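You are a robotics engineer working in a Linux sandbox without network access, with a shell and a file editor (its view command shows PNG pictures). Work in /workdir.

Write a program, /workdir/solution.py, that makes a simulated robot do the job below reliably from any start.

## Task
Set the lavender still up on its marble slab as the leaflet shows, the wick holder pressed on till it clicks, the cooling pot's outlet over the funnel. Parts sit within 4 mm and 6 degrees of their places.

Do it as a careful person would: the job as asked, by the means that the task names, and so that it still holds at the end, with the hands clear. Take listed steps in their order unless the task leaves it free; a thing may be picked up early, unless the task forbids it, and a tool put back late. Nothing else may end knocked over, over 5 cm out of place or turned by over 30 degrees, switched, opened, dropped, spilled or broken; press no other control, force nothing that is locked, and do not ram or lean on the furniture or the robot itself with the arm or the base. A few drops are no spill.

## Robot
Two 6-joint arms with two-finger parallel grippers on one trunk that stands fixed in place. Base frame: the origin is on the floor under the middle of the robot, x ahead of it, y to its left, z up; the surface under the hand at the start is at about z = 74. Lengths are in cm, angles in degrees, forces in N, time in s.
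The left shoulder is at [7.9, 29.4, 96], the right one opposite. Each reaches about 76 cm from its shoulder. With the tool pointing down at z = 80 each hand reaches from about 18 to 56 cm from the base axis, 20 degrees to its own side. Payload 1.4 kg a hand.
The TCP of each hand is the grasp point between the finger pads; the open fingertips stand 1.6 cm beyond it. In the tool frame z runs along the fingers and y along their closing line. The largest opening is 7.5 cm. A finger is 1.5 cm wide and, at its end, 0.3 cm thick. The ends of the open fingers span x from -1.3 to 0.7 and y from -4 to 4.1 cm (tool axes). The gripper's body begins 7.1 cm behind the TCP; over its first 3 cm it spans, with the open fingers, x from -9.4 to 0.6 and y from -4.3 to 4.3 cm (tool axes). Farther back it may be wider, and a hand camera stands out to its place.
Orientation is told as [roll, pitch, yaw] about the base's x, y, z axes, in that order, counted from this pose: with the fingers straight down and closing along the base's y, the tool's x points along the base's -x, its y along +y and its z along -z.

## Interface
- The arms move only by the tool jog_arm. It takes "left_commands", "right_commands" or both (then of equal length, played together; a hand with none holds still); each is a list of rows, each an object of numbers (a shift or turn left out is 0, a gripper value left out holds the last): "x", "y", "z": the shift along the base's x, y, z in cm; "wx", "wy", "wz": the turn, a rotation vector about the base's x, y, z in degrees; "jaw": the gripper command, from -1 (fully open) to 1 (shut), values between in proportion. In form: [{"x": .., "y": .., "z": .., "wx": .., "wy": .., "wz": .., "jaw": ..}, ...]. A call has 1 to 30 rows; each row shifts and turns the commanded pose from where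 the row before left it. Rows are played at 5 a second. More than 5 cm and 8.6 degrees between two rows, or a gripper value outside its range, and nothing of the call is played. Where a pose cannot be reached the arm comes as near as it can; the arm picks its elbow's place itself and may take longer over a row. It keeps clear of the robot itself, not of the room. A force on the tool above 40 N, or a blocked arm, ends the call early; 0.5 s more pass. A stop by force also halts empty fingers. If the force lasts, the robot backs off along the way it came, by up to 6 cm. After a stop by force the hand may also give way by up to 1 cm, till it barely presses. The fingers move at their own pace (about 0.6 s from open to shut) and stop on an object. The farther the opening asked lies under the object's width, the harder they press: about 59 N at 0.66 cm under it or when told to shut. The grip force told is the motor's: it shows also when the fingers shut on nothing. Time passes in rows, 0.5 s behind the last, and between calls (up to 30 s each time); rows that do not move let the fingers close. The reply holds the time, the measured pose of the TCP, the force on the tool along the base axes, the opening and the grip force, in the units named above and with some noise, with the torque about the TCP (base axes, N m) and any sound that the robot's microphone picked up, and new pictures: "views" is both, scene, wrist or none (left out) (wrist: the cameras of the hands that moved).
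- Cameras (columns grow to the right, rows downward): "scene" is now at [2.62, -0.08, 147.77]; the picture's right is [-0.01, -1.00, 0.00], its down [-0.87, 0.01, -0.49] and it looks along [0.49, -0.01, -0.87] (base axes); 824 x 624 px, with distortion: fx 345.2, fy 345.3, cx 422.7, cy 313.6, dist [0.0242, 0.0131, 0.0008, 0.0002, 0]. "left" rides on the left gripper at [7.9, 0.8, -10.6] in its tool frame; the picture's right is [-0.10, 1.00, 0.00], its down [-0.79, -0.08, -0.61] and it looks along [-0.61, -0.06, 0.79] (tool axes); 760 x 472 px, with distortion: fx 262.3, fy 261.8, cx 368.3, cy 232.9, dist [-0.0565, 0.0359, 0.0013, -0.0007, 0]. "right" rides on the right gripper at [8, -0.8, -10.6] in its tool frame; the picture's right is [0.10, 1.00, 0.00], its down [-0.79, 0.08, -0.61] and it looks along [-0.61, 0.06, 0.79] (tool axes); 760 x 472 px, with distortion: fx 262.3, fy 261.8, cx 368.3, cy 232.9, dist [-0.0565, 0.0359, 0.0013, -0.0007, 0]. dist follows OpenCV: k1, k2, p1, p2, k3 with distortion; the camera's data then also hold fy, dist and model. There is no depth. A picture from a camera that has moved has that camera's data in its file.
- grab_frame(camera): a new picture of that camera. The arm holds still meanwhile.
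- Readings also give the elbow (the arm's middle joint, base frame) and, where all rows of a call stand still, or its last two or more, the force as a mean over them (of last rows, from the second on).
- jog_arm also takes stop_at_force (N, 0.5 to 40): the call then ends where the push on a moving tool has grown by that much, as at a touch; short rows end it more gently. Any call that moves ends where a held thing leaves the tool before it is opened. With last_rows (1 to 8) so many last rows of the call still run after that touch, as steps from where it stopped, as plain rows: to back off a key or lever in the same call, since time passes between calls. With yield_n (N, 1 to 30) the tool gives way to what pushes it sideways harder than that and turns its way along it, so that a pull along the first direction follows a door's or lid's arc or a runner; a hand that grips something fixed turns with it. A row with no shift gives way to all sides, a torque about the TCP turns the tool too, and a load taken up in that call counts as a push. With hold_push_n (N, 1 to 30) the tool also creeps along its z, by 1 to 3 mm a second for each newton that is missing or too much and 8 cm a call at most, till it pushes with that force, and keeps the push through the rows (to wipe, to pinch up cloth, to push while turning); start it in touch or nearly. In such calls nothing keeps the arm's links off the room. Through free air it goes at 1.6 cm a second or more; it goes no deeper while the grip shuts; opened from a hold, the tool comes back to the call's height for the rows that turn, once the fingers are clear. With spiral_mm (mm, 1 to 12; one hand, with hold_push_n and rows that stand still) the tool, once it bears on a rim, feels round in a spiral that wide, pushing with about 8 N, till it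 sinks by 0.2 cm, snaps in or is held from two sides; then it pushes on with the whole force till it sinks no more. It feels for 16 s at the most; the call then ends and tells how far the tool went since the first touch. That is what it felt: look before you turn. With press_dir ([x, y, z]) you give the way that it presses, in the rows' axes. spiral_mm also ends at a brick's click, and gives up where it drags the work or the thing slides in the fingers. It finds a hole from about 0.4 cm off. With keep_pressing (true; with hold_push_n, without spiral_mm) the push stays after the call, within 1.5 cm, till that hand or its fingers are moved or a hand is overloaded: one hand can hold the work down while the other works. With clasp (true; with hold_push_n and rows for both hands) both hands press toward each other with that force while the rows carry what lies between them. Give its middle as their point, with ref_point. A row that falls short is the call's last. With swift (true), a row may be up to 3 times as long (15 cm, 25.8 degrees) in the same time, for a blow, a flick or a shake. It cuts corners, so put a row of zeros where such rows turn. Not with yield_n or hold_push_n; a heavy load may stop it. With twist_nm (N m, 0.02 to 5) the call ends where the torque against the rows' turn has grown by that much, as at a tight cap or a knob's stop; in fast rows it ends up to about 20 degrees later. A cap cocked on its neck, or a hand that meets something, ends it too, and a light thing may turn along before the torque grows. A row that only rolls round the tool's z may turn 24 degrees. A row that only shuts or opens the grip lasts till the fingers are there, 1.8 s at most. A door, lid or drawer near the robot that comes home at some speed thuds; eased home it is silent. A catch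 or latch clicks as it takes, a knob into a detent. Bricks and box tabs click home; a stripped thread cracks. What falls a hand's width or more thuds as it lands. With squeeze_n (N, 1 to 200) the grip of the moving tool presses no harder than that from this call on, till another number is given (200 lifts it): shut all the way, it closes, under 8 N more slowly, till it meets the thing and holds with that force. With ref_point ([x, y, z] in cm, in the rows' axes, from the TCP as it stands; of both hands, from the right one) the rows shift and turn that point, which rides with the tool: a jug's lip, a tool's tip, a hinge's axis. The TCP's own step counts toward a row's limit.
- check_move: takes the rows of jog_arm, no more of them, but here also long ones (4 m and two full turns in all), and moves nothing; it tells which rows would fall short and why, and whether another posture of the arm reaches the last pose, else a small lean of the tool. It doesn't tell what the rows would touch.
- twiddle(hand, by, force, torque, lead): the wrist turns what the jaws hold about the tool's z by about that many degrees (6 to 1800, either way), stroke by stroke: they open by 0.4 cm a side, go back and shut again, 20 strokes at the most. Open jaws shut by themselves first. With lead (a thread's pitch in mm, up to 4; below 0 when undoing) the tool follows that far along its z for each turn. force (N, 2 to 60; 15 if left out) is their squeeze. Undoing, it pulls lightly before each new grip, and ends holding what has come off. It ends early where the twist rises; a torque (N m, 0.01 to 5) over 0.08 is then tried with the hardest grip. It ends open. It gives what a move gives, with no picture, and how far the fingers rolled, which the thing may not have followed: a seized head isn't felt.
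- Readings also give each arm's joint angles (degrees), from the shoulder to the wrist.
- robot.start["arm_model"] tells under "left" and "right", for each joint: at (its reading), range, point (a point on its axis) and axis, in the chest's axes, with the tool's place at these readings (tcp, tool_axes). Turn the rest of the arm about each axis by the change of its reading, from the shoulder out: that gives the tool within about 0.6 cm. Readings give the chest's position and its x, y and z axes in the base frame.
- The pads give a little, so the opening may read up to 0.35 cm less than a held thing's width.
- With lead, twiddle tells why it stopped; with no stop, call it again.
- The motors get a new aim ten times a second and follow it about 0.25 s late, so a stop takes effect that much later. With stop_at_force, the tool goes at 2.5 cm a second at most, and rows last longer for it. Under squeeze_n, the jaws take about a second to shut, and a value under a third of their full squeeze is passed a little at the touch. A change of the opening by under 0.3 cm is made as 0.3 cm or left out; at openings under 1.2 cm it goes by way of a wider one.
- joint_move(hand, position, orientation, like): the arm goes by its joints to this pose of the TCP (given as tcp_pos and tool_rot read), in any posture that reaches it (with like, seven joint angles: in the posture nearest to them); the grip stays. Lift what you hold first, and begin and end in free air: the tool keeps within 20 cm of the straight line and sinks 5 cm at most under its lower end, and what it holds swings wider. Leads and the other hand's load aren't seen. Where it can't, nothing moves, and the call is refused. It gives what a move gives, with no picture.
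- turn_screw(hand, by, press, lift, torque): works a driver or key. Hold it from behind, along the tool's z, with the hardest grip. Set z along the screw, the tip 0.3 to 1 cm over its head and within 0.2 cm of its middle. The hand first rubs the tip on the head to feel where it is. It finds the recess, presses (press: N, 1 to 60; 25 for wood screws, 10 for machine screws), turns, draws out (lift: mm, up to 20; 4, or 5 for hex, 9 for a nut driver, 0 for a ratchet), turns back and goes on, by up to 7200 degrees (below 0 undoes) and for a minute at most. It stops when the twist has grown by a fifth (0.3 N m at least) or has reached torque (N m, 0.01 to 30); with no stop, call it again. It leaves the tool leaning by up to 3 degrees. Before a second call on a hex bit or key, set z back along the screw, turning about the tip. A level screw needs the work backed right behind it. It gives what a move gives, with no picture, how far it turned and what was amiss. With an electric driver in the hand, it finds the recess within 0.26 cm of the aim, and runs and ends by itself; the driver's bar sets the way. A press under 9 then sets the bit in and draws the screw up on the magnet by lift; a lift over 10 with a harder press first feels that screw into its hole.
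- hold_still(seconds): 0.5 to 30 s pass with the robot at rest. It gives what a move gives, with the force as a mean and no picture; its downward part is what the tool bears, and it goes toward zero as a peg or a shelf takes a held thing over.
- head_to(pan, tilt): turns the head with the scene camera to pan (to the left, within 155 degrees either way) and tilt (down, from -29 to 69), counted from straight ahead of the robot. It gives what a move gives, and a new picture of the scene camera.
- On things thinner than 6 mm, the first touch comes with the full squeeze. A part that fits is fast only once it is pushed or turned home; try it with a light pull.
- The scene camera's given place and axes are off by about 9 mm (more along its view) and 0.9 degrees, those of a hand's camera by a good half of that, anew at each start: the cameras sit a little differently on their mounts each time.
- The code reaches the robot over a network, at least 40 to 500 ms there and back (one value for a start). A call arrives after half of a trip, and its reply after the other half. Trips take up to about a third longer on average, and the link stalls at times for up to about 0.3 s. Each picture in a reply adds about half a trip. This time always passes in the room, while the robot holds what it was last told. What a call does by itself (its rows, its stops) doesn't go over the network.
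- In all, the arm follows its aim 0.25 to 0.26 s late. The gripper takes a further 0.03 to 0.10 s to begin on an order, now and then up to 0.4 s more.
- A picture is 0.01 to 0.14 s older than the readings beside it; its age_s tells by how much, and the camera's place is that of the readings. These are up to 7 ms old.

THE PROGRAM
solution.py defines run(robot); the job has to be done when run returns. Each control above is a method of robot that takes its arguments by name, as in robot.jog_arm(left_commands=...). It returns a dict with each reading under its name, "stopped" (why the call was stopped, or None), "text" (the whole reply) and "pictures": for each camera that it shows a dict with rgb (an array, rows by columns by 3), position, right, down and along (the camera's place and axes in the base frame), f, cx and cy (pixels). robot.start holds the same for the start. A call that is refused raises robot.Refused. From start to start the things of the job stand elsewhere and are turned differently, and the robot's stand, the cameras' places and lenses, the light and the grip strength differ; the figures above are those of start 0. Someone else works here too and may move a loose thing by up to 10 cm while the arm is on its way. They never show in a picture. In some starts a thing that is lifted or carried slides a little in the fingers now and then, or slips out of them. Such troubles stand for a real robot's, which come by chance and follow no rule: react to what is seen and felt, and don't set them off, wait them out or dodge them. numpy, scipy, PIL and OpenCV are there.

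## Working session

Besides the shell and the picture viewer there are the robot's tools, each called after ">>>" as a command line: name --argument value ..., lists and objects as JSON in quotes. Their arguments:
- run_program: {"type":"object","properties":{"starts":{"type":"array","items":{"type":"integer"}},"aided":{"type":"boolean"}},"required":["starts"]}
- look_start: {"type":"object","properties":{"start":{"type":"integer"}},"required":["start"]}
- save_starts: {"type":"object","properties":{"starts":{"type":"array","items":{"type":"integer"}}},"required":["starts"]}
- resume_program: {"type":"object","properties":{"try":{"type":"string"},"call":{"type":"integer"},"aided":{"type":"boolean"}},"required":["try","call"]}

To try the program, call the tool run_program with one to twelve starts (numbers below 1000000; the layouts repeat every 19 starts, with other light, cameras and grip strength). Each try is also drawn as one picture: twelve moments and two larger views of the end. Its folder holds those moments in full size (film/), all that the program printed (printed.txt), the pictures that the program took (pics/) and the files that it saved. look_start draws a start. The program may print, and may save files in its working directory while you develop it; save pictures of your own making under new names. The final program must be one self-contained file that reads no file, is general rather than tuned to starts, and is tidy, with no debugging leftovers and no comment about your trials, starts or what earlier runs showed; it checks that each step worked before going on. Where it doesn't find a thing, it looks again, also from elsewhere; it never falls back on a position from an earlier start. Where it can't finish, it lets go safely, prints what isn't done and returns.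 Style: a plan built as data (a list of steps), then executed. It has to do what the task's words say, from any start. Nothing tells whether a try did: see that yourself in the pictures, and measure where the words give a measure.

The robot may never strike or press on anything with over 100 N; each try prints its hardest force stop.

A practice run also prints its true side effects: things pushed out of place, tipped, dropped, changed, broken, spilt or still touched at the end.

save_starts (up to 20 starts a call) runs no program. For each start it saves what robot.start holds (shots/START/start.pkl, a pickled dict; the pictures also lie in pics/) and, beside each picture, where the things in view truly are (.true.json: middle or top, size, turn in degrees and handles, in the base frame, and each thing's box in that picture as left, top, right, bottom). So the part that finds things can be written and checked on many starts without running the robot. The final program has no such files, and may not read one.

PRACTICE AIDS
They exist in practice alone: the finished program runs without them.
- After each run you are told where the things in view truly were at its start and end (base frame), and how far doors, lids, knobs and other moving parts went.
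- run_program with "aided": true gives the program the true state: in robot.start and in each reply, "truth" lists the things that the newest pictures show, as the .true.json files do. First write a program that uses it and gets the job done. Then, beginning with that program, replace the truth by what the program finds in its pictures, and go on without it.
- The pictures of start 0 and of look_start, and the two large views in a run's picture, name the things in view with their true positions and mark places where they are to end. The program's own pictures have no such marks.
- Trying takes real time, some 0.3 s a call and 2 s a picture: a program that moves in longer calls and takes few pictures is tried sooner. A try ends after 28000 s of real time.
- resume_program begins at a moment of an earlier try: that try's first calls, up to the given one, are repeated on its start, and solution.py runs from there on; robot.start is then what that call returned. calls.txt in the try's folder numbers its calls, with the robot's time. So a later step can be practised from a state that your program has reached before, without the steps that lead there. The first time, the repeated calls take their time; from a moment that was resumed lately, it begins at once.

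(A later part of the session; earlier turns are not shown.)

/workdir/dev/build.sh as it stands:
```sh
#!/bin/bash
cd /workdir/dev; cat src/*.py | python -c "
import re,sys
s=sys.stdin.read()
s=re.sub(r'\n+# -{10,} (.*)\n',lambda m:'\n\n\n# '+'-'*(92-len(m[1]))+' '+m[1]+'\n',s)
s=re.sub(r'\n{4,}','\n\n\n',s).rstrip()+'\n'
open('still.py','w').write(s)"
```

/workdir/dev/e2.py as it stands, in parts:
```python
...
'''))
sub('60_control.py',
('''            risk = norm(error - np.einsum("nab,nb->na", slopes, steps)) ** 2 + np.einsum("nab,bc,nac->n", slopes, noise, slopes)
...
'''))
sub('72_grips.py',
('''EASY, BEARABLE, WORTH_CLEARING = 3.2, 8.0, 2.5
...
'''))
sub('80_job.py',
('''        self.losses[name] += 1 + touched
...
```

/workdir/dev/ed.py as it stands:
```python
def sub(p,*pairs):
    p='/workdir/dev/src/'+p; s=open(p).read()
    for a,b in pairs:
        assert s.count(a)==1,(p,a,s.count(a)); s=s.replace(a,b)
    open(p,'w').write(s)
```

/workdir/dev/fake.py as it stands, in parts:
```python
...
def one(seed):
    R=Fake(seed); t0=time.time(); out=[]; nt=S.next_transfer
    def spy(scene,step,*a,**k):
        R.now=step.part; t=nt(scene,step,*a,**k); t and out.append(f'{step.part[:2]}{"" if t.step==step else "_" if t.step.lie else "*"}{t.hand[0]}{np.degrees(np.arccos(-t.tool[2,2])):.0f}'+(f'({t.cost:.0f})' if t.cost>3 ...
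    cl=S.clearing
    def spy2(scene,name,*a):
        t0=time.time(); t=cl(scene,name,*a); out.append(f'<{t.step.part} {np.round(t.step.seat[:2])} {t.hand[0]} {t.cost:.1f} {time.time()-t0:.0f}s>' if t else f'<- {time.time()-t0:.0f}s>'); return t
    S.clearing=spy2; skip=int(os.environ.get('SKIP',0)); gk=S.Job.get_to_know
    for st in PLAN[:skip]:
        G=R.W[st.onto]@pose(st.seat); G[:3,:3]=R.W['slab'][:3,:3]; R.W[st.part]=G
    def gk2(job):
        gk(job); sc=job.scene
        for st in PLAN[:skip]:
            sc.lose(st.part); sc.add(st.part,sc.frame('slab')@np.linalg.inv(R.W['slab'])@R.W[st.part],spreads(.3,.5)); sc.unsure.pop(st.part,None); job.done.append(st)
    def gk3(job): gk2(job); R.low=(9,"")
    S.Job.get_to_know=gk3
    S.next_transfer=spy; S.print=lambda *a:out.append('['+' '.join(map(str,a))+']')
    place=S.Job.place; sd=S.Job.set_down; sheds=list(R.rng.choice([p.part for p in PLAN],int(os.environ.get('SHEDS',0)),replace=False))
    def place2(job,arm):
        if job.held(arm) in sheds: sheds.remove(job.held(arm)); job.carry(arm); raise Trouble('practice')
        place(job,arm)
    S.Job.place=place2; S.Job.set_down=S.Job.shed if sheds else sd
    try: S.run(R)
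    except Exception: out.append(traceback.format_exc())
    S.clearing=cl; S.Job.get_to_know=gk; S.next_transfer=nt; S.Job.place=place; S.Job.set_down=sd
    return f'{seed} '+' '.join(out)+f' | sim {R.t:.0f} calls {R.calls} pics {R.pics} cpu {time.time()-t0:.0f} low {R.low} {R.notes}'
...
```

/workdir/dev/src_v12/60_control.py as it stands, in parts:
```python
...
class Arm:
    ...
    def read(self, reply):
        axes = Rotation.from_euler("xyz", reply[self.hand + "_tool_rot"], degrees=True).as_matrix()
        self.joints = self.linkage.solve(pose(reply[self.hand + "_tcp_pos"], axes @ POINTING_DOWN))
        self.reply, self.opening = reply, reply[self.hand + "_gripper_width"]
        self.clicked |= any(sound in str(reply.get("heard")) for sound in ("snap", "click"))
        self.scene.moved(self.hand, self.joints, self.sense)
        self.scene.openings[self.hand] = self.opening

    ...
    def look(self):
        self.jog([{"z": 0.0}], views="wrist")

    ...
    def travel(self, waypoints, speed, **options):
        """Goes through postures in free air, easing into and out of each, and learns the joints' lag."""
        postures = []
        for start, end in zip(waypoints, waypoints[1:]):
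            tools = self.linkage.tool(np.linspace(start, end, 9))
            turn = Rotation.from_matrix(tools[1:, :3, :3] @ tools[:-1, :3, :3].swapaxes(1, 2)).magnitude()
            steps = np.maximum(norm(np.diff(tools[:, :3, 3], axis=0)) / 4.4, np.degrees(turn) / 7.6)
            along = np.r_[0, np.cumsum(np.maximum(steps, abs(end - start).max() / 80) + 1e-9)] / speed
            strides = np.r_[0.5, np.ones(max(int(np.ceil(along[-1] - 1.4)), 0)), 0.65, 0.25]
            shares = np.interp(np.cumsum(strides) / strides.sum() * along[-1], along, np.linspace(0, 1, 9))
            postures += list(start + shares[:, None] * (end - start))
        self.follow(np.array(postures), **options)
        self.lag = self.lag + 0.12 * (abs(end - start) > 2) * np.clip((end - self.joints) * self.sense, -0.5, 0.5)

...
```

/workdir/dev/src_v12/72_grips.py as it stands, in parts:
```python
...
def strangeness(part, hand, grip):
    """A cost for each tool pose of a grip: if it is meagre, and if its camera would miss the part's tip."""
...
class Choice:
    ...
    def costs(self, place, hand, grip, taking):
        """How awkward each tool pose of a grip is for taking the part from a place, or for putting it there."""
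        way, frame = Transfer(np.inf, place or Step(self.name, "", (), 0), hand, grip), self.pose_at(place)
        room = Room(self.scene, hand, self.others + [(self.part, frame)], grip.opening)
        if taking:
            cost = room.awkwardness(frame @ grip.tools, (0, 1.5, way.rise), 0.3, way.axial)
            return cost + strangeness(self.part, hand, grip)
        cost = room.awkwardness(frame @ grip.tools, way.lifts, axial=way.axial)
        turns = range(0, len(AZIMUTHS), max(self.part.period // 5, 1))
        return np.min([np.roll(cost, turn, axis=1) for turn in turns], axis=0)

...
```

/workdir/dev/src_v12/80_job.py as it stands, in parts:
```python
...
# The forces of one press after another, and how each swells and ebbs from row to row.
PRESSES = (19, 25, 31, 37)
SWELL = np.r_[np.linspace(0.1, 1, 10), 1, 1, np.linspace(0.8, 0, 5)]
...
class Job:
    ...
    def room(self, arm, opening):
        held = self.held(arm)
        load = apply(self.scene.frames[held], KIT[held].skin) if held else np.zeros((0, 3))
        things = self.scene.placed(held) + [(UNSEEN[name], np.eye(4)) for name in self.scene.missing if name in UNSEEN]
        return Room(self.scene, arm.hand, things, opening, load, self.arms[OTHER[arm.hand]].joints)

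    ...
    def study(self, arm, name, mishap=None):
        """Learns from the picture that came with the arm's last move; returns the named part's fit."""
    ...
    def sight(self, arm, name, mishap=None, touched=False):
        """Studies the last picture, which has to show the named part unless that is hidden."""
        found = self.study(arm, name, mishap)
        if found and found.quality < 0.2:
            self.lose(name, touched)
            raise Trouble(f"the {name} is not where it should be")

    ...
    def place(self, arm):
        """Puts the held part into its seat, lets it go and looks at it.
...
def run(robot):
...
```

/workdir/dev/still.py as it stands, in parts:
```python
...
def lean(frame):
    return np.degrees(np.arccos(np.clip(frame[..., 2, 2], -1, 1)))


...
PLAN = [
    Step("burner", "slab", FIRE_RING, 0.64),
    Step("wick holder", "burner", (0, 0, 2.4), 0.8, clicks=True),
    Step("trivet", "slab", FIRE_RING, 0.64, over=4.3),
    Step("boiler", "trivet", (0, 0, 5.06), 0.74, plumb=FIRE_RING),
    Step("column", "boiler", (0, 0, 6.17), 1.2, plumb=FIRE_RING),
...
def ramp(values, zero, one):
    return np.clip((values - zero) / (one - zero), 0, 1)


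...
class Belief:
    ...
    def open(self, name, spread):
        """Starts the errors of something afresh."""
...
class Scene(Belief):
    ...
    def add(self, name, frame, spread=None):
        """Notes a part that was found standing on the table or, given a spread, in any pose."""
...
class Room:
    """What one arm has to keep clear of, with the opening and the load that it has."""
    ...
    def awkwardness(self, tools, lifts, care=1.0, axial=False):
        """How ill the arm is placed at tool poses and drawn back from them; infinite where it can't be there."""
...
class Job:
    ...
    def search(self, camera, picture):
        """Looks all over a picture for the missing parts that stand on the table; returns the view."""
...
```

```bash
cd /workdir/dev; export OMP_NUM_THREADS=1 OPENBLAS_NUM_THREADS=1; python - <<'E'
from ed import sub
sub('60_control.py',
('''        """Goes through postures in free air, easing into and out of each, and learns the joints' lag."""
        postures = []
''','''        """Goes through postures in free air, easing into and out of each, and learns the joints' lag.

        It goes more slowly toward a stretched posture, in which the arm would swing on for long.
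        """
        postures, speed = [], speed * np.interp(waypoints[-1][2], (30, 55), (0.55, 1))
'''))
sub('72_grips.py',
('''        """How awkward each tool pose of a grip is for taking the part from a place, or for putting it there."""
''','''        """How awkward each tool pose of a grip is for taking the part from a place, or for putting it there.

        A part that has to be pressed home is best held from above.
        """
'''),
('''        room = Room(self.scene, hand, self.others + [(self.part, frame)], grip.opening)
        if taking:
            cost = room.awkwardness(frame @ grip.tools, (0, 1.5, way.rise), 0.3, way.axial)
            return cost + strangeness(self.part, hand, grip)
        cost = room.awkwardness(frame @ grip.tools, way.lifts, axial=way.axial)
''','''        room, tools = Room(self.scene, hand, self.others + [(self.part, frame)], grip.opening), frame @ grip.tools
        if taking:
            return room.awkwardness(tools, (0, 1.5, way.rise), 0.3, way.axial) + strangeness(self.part, hand, grip)
        cost = room.awkwardness(tools, way.lifts, axial=way.axial) + place.clicks * 6 * ramp(180 - lean(tools), 36, 56)
'''))
sub('80_job.py',
('PRESSES = (19, 25, 31, 37)','PRESSES = (19, 25, 31, 37, 42)'),
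('''        """Studies the last picture, which has to show the named part unless that is hidden."""
        found = self.study(arm, name, mishap)
        if found and found.quality < 0.2:
''','''        """Studies the last picture, and if need be a second one, which has to show the part unless that is hidden."""
        found = self.study(arm, name, mishap)
        if found and found.quality < 0.2:
            arm.look()
            found = self.study(arm, name, mishap)
        if found and found.quality < 0.2:
'''))
E
./build.sh; awk 'length>120' still.py | wc -l; python - <<'E'
s=open('/workdir/dev/fake.py').read()
if 'STOP' not in s:
    s=s.replace("    try: S.run(R)","    if os.environ.get('STOP'): S.PLAN=PLAN[:int(os.environ['STOP'])]\n    try: S.run(R)")
    open('/workdir/dev/fake.py','w').write(s)
E
time STOP=2 python fake.py $(seq 0 18) 2>&1 | cut -c1-200
```

```text
0
0 bul15 wil15 [The still is set up.] | sim 109 calls 59 pics 26 cpu 15 low (np.float64(0.16), 0, 'wick holder') []
1 bul35 wil25 [The still is set up.] | sim 118 calls 62 pics 26 cpu 17 low (np.float64(0.05), 39, 'burner') []
2 bul35 wil15 [The still is set up.] | sim 117 calls 60 pics 26 cpu 17 low (np.float64(-0.3), 39, 'wick holder') ['burner:[-0.2   0.07  0.14]']
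3 bul35 wil15 [The still is set up.] | sim 121 calls 65 pics 26 cpu 18 low (np.float64(0.24), 0, 'wick holder') []
4 bul15 wil15 [The still is set up.] | sim 116 calls 59 pics 26 cpu 20 low (np.float64(0.17), 41, 'wick holder') []
5 bur15 wir35 [The still is set up.] | sim 116 calls 60 pics 26 cpu 20 low (np.float64(0.19), 39, 'wick holder') []
6 bul42 wil35 [The still is set up.] | sim 123 calls 64 pics 26 cpu 19 low (np.float64(0.12), 39, 'wick holder') []
7 bul15 wil15 [The still is set up.] | sim 115 calls 59 pics 26 cpu 18 low (np.float64(0.13), 39, 'burner') ['wick holder:[-0.25  0.17 -0.01]']
8 bul35 wil25 [The still is set up.] | sim 119 calls 63 pics 26 cpu 18 low (np.float64(0.1), 0, 'wick holder') ['wick holder:[-0.22  0.11 -0.05]']
9 bur35 wir35 [The still is set up.] | sim 109 calls 57 pics 26 cpu 20 low (np.float64(0.08), 39, 'burner') []
10 bul25 wi*l42 wir25 [The still is set up.] | sim 148 calls 79 pics 33 cpu 34 low (np.float64(0.11), 39, 'wick holder') ['wick holder:None']
11 bul35 wil35 [The still is set up.] | sim 118 calls 61 pics 26 cpu 16 low (np.float64(0.27), 39, 'wick holder') []
12 bul15 wil15 [The still is set up.] | sim 116 calls 60 pics 26 cpu 20 low (np.float64(0.24), 2, 'wick holder') []
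13 bul35 wil35 [The still is set up.] | sim 115 calls 61 pics 26 cpu 14 low (np.float64(-0.05), 0, 'wick holder') ['burner:[-0.2  -0.14 -0.13]', 'wick holder:[-0.25  0.25 -0.29]']
14 bur25 wil35 [The still is set up.] | sim 113 calls 59 pics 26 cpu 18 low (np.float64(0.3), 0, 'burner') []
15 bul15 wil25 [The still is set up.] | sim 118 calls 61 pics 26 cpu 17 low (np.float64(0.02), 0, 'wick holder') []
16 bul25 bur15 wir25 [The still is set up.] | sim 149 calls 80 pics 33 cpu 29 low (np.float64(0.19), 39, 'burner') ['burner:[-0.    0.46 -0.21]', 'burner:[-0.21 -0.26 -0.04]']
17 bul25 wi*l50(6) wil35 [The still is set up.] | sim 144 calls 75 pics 33 cpu 46 low (np.float64(0.2), 39, 'wick holder') ['burner:[ 0.18 -0.21  0.21]', 'wick holder:None', 'wick holder:[-0.21  0.14 
18 bul47 wil25 [The still is set up.] | sim 116 calls 60 pics 26 cpu 17 low (np.float64(0.27), 0, 'wick holder') []
real	3m20.574s
user	6m20.929s
sys	0m3.465s
```

```bash
cd /workdir/dev; sed -n 36,310p src/10_geometry.py; python - <<'E'
import ast,re,collections
s=open('/workdir/dev/still.py').read(); t=ast.parse(s)
words=collections.Counter(re.findall(r'\w+',s))
names=set()
for n in ast.walk(t):
    if isinstance(n,(ast.FunctionDef,ast.ClassDef)): names.add(n.name)
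    if isinstance(n,ast.Name) and isinstance(n.ctx,ast.Store): names.add(n.id)
    if isinstance(n,ast.alias): names.add(n.asname or n.name)
print('used once:',[n for n in names if words[n]<2])
print('suspect:',[l for l in s.split('\n') if re.search(r'\b(truth|debug|TODO|pickle|trial|earlier run|start \d|layout)\b|open\(',l)])
print('prints:',[l.strip() for l in s.split('\n') if re.search(r'\bprint\(',l)], len(s.split('\n')))
E
```

```text
def norm(v):
    return np.sqrt(np.sum(np.square(v), axis=-1))


def unit(v):
    return v / (norm(v)[..., None] + 1e-12)


def skew(v):
    return np.array([[0, -v[2], v[1]], [v[2], 0, -v[0]], [-v[1], v[0], 0]], float)


def rotation(vector):
    return cv2.Rodrigues(np.asarray(vector, float))[0]


def rotation_vector(matrix):
    return Rotation.from_matrix(matrix).as_rotvec()


def pose(at=(0, 0, 0), axes=np.eye(3)):
    at = np.asarray(at, float)
    result = np.zeros(np.broadcast_shapes(at.shape[:-1], axes.shape[:-2]) + (4, 4))
    result[..., :3, :3], result[..., :3, 3], result[..., 3, 3] = axes, at, 1
    return result


def about(axis, degrees):
    """Rotation matrices about one axis, for one angle or many."""
    angle, k = np.radians(degrees)[..., None, None], skew(axis)
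    return np.eye(3) + np.sin(angle) * k + (1 - np.cos(angle)) * (k @ k)


def standing(at, yaw=0.0):
    return pose(at, about(UP, yaw))


def raised(frames, height):
    result = frames + np.zeros(np.shape(height) + (4, 4))
    result[..., 2, 3] += height
    return result


def apply(frame, points):
    return points @ np.swapaxes(frame[..., :3, :3], -1, -2) + frame[..., None, :3, 3]


def local(frame, points):
    return (points - frame[:3, 3]) @ frame[:3, :3]


def nudged(frame, motion):
    """The frame shifted by motion[:3] and turned by motion[3:] about its own origin."""
    return pose(frame[:3, 3] + motion[:3], rotation(motion[3:]) @ frame[:3, :3])


def motion_between(start, end):
    return np.r_[end[:3, 3] - start[:3, 3], rotation_vector(end[:3, :3] @ start[:3, :3].T)]


def carried(lever):
    """Maps the small motion of a point of a rigid body to that of a point a lever further."""
    result = np.eye(6)
    result[:3, 3:] = -skew(lever)
    return result


def spreads(shift, turn):
    """A covariance from deviations in cm and degrees, each given for all three axes or for each."""
    return np.diag(np.r_[np.broadcast_to(shift, 3), np.radians(np.broadcast_to(turn, 3))] ** 2)


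def heading(vector):
    return np.degrees(np.arctan2(vector[..., 1], vector[..., 0]))


def lean(frame):
    return np.degrees(np.arccos(np.clip(frame[..., 2, 2], -1, 1)))


def is_fallen(frame):
    return lean(frame) > 10


def wrapped(angle, period=360.0):
    return (angle + period / 2) % period - period / 2


# ------------------------------------------------------------------------------------- shapes

AT_FOOT = 0.3
GRAZING = 0.7


class Lathe:
    """A body of revolution. Its profile runs anticlockwise through (r, z) or (r, z, weight).

    The weight tells how well the crease at that corner shows in pictures; unless it is given,
    only sharp corners show. Outlines always show, but shadows blur them at the foot.
    """
    CELL, BORDER = 0.1, 11.0

    def __init__(self, paint, profile, frame=np.eye(4), clarity=1.0):
        self.paint, self.frame, self.clarity = paint, frame, clarity
        self.rz = np.array([corner[:2] for corner in profile], float)
        self.run = np.diff(self.rz, axis=0)
        self.normal = unit(self.run[:, ::-1] * [1, -1])
        around = np.vstack([self.normal[-1], self.normal, self.normal[0]])
        sharp = np.sum(around[:-1] * around[1:], axis=1) < 0.5
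        self.crease = np.array([c[2] if len(c) > 2 else s for c, s in zip(profile, sharp)], float)
        self.floor = self.rz[:, 1].min() - self.BORDER
        self.field = None

    def edges(self, eye, gap):
        """Points, directions and weights of the creases and outlines that face the eye."""
        reach, azimuth = np.hypot(eye[0], eye[1]), np.arctan2(eye[1], eye[0])
        level = np.sum(self.normal * (self.rz[:-1] - [0, eye[2]]), axis=1)
        rows = [np.zeros((0, 7))]
        for i, (r, z) in enumerate(self.rz[:-1]):
            if r > 0 and self.crease[i] >= 0:
                count = max(12, int(2 * np.pi * r / gap))
                a = (np.arange(count) + 0.5) * 2 * np.pi / count
                before, after = (self.normal[j, 0] * reach * np.cos(a) > level[j] for j in (i - 1, i))
                weight = ((before ^ after) + (before & after) * self.crease[i]) * (1 if z else AT_FOOT)
                cos, sin = np.cos(a + azimuth), np.sin(a + azimuth)
                rows.append(np.c_[r * cos, r * sin, z + 0 * a, -sin, cos, 0 * a, weight])
            if abs(level[i]) < self.normal[i, 0] * reach:
                count = max(1, round(norm(self.run[i]) / gap))
                rs, zs = (self.rz[i] + (np.arange(count)[:, None] + 0.5) / count * self.run[i]).T
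                dr, dz = unit(self.run[i])
                for a in azimuth + np.array([1, -1]) * np.arccos(level[i] / (self.normal[i, 0] * reach)):
                    tail = np.tile([dr * np.cos(a), dr * np.sin(a), dz, GRAZING], (count, 1))
                    rows.append(np.c_[rs * np.cos(a), rs * np.sin(a), zs, tail])
        return np.vstack(rows)

    def hides(self, points, eye):
        ray, length = unit(eye - points), norm(eye - points)[:, None]
        rise = np.where(abs(self.run[:, 1]) < 1e-4, 1e-4, self.run[:, 1])
        slope = self.run[:, 0] / rise
        r0, r1 = self.rz[:-1, 0] + slope * (points[:, 2:] - self.rz[:-1, 1]), slope * ray[:, 2:]
        a = np.sum(ray[:, :2] ** 2, axis=1)[:, None] - r1 * r1 + 1e-12
        b = np.sum(points[:, :2] * ray[:, :2], axis=1)[:, None] - r0 * r1
        square = b * b - a * (np.sum(points[:, :2] ** 2, axis=1)[:, None] - r0 * r0)
        hit = np.zeros(len(points), bool)
        for sign in (1, -1):
            t = (sign * np.sqrt(np.maximum(square, 0)) - b) / a
            share = (points[:, 2:] + t * ray[:, 2:] - self.rz[:-1, 1]) / rise
            hit |= ((square > 1e-7) & (t > 0.06) & (t < length) & (share >= 0) & (share <= 1)).any(1)
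        return hit

    def distance(self, points):
        if self.field is None:
            corners = (self.rz - [0, self.floor]) / self.CELL
            inside = np.zeros(np.ceil(corners.max(0) + self.BORDER / self.CELL).astype(int)[::-1], np.uint8)
            cv2.fillPoly(inside, [np.round(corners * 16).astype(np.int32)], 1, shift=4)
            self.field = self.CELL * (cv2.distanceTransform(1 - inside, cv2.DIST_L2, 0)
                                      - cv2.distanceTransform(inside, cv2.DIST_L2, 0))
        cells = np.array([points[:, 2] - self.floor, norm(points[:, :2])]) / self.CELL
        return map_coordinates(self.field, cells, order=1, mode="nearest")

    def skin(self, gap):
        """Points spread over the surface."""
        rows = []
        for corner, run in zip(self.rz, self.run):
            count = int(norm(run) / gap) + 1
            for r, z in corner + (np.arange(count)[:, None] + 0.5) / count * run:
                a = np.linspace(0, 2 * np.pi, int(2 * np.pi * r / gap) + 3, endpoint=False) + 7 * z
                rows.append(np.c_[r * np.cos(a), r * np.sin(a), z + 0 * a])
        return np.vstack(rows)


def rod(paint, start, end, radius, clarity=1.0):
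    run = np.subtract(end, start, dtype=float)
    axis = np.cross(UP, run)
    frame = pose(start, rotation(unit(axis + [1e-9, 0, 0]) * np.arctan2(norm(axis), run[2])))
    return Lathe(paint, [(0, 0), (radius, 0, -1), (radius, norm(run), -1), (0, norm(run))], frame, clarity)


def tube(paint, bends, radius, clarity=1.0):
    return [rod(paint, (a[0], 0, a[1]), (b[0], 0, b[1]), radius, clarity) for a, b in zip(bends, bends[1:])]


def ring(paint, inner, outer, low, high, x=0.0, crease=1.0, clarity=1.0):
    corners = [(inner, low), (outer, low), (outer, high), (inner, high), (inner, low)]
    return Lathe(paint, [(r, z, crease) for r, z in corners], pose((x, 0, 0)), clarity)


class Block:
    """A box between two corners."""

    def __init__(self, paint, low, high, frame=np.eye(4), crease=1.0, clarity=1.0):
        self.paint, self.frame, self.crease, self.clarity = paint, frame, crease, clarity
        self.low, self.high = np.array(low, float), np.array(high, float)

    def edges(self, eye, gap):
        rows = []
        faces = ((self.low, eye < self.low), (self.high, eye > self.high))
        for axis, (first, first_shows), (second, second_shows) in product(range(3), faces, faces):
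            start, direction = self.low.copy(), np.eye(3)[axis]
            start[axis - 1], start[axis - 2] = first[axis - 1], second[axis - 2]
            length = (self.high - self.low)[axis]
            count = int(length / gap) + 1
            points = start + (np.arange(count)[:, None] + 0.5) / count * length * direction
            weight = (0, 1, self.crease)[int(first_shows[axis - 1]) + int(second_shows[axis - 2])]
            rows.append(np.c_[points, np.tile(np.r_[direction, weight * (1 if start[2] else AT_FOOT)], (count, 1))])
        return np.vstack(rows)

    def hides(self, points, eye):
        ray = eye - points + 1e-9
        a, b = (self.low + 0.02 - points) / ray, (self.high - 0.02 - points) / ray
        enter, leave = np.minimum(a, b).max(1), np.maximum(a, b).min(1)
        return (enter < leave) & (leave > 0) & (enter < 1)

    def distance(self, points):
        beyond = np.maximum(self.low - points, points - self.high)
        return norm(np.maximum(beyond, 0)) + np.minimum(beyond.max(1), 0)

    def skin(self, gap):
        ticks = [np.linspace(a, b, int((b - a) / gap) + 2) for a, b in zip(self.low, self.high)]
        points = np.array(list(product(*ticks)))
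        return points[self.distance(points) > -1e-6]


class Part:
    """A rigid thing made of shapes, with the ways in which it may be gripped.

    Its origin lies under its upright axis. Turning it about that axis by `period` degrees
    changes nothing; 0 stands for a round part. It is found by its `paint` around the point
    `mark`, and it goes into its seat by its `feet`. Its `tip` is the point that shows its yaw.
    Its `weight` is in N. On its side it `lies` at some tilts, with a `spin` either way about its
    own axis; then its `spare_grips` join the others as its `fallen_grips`. The more `gloss` it has,
    the less its size in a picture tells about its distance.
    """

    def __init__(self, paint, shapes, grips=(), weight=0.0, period=0, feet=((0, 0, 0),), mark=None, tip=None,
                 lies=(90,), spin=0, gloss=1.0, spare_grips=()):
        self.paint, self.shapes, self.grips, self.weight, self.period = paint, shapes, grips, weight, period
        self.feet, self.tip, self.gloss = np.array(feet, float), tip, gloss
        self.fallen_grips = [form for grip in (*grips, *spare_grips) for form in grip.anyhow()]
        self.lying = sorted(set(product(lies, (spin, -spin))))
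        self.skin = np.vstack([apply(shape.frame, shape.skin(1.5)) for shape in shapes])
        self.height = self.skin[:, 2].max()
        self.middle = (self.skin.min(0) + self.skin.max(0)) / 2
        self.radius = norm(self.skin - self.middle).max()
        self.mark = self.middle if mark is None else np.array(mark, float)

    @cache
    def resting(self, tilt=0, spin=0):
        """Its pose on a level top at the origin, with its mark right above that."""
        axes = about((0, 1, 0), tilt) @ about(UP, spin)
        heights = (apply(pose(axes=axes) @ shape.frame, shape.skin(0.15))[:, 2].min() for shape in self.shapes)
        return pose(np.r_[-(axes @ self.mark)[:2], -min(heights) if tilt else 0], axes)

    def edges(self, eye, gap):
        rows = []
        for shape in self.shapes:
            found = shape.edges(local(shape.frame, eye), gap)
            rows.append(np.c_[apply(shape.frame, found[:, :3]), found[:, 3:6] @ shape.frame[:3, :3].T,
                              found[:, 6] * shape.clarity])
        rows = np.vstack(rows)
        rows = rows[rows[:, 6] > 0.01]
        return rows[~self.hides(rows[:, :3], eye)]

    def hides(self, points, eye):
        return np.any([s.hides(local(s.frame, points), local(s.frame, eye)) for s in self.shapes], axis=0)

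    def distance(self, points):
        return np.min([s.distance(local(s.frame, points)) for s in self.shapes], axis=0)


used once: []
suspect: ['            self.open(hand, ARM_SPREAD)', '    def open(self, name, spread):', '        self.open(name, spread)']
prints: ['print(f"Trouble with the {step.part}: {trouble}.")', 'print(f"Stopped: {trouble}.")', 'print("Not done: " + ", ".join(undone) + "." if undone else "The still is set up.")'] 2545
```

```bash
cd /workdir/dev; ./build.sh; cp -r src src_v13; cp /workdir/solution.py /workdir/dev/wrapper_solution.py; cp still.py /workdir/solution.py; wc /workdir/solution.py; python -c "import ast;ast.parse(open('/workdir/solution.py').read())"; grep -n "open(\|import " /workdir/solution.py
```

```text
  2544  15494 128370 /workdir/solution.py
10:from collections import Counter, defaultdict
11:from contextlib import suppress
12:from copy import deepcopy
13:from dataclasses import dataclass, replace
14:from functools import cache, cached_property
15:from itertools import chain, islice, product
17:import cv2
18:import numpy as np
19:from numpy.lib.stride_tricks import sliding_window_view
20:from scipy.linalg import block_diag
21:from scipy.ndimage import gaussian_filter1d, map_coordinates
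22:from scipy.optimize import linear_sum_assignment
23:from scipy.sparse.csgraph import dijkstra
24:from scipy.spatial.transform import Rotation
1258:            self.open(hand, ARM_SPREAD)
1261:    def open(self, name, spread):
1272:        self.open(name, spread)
```

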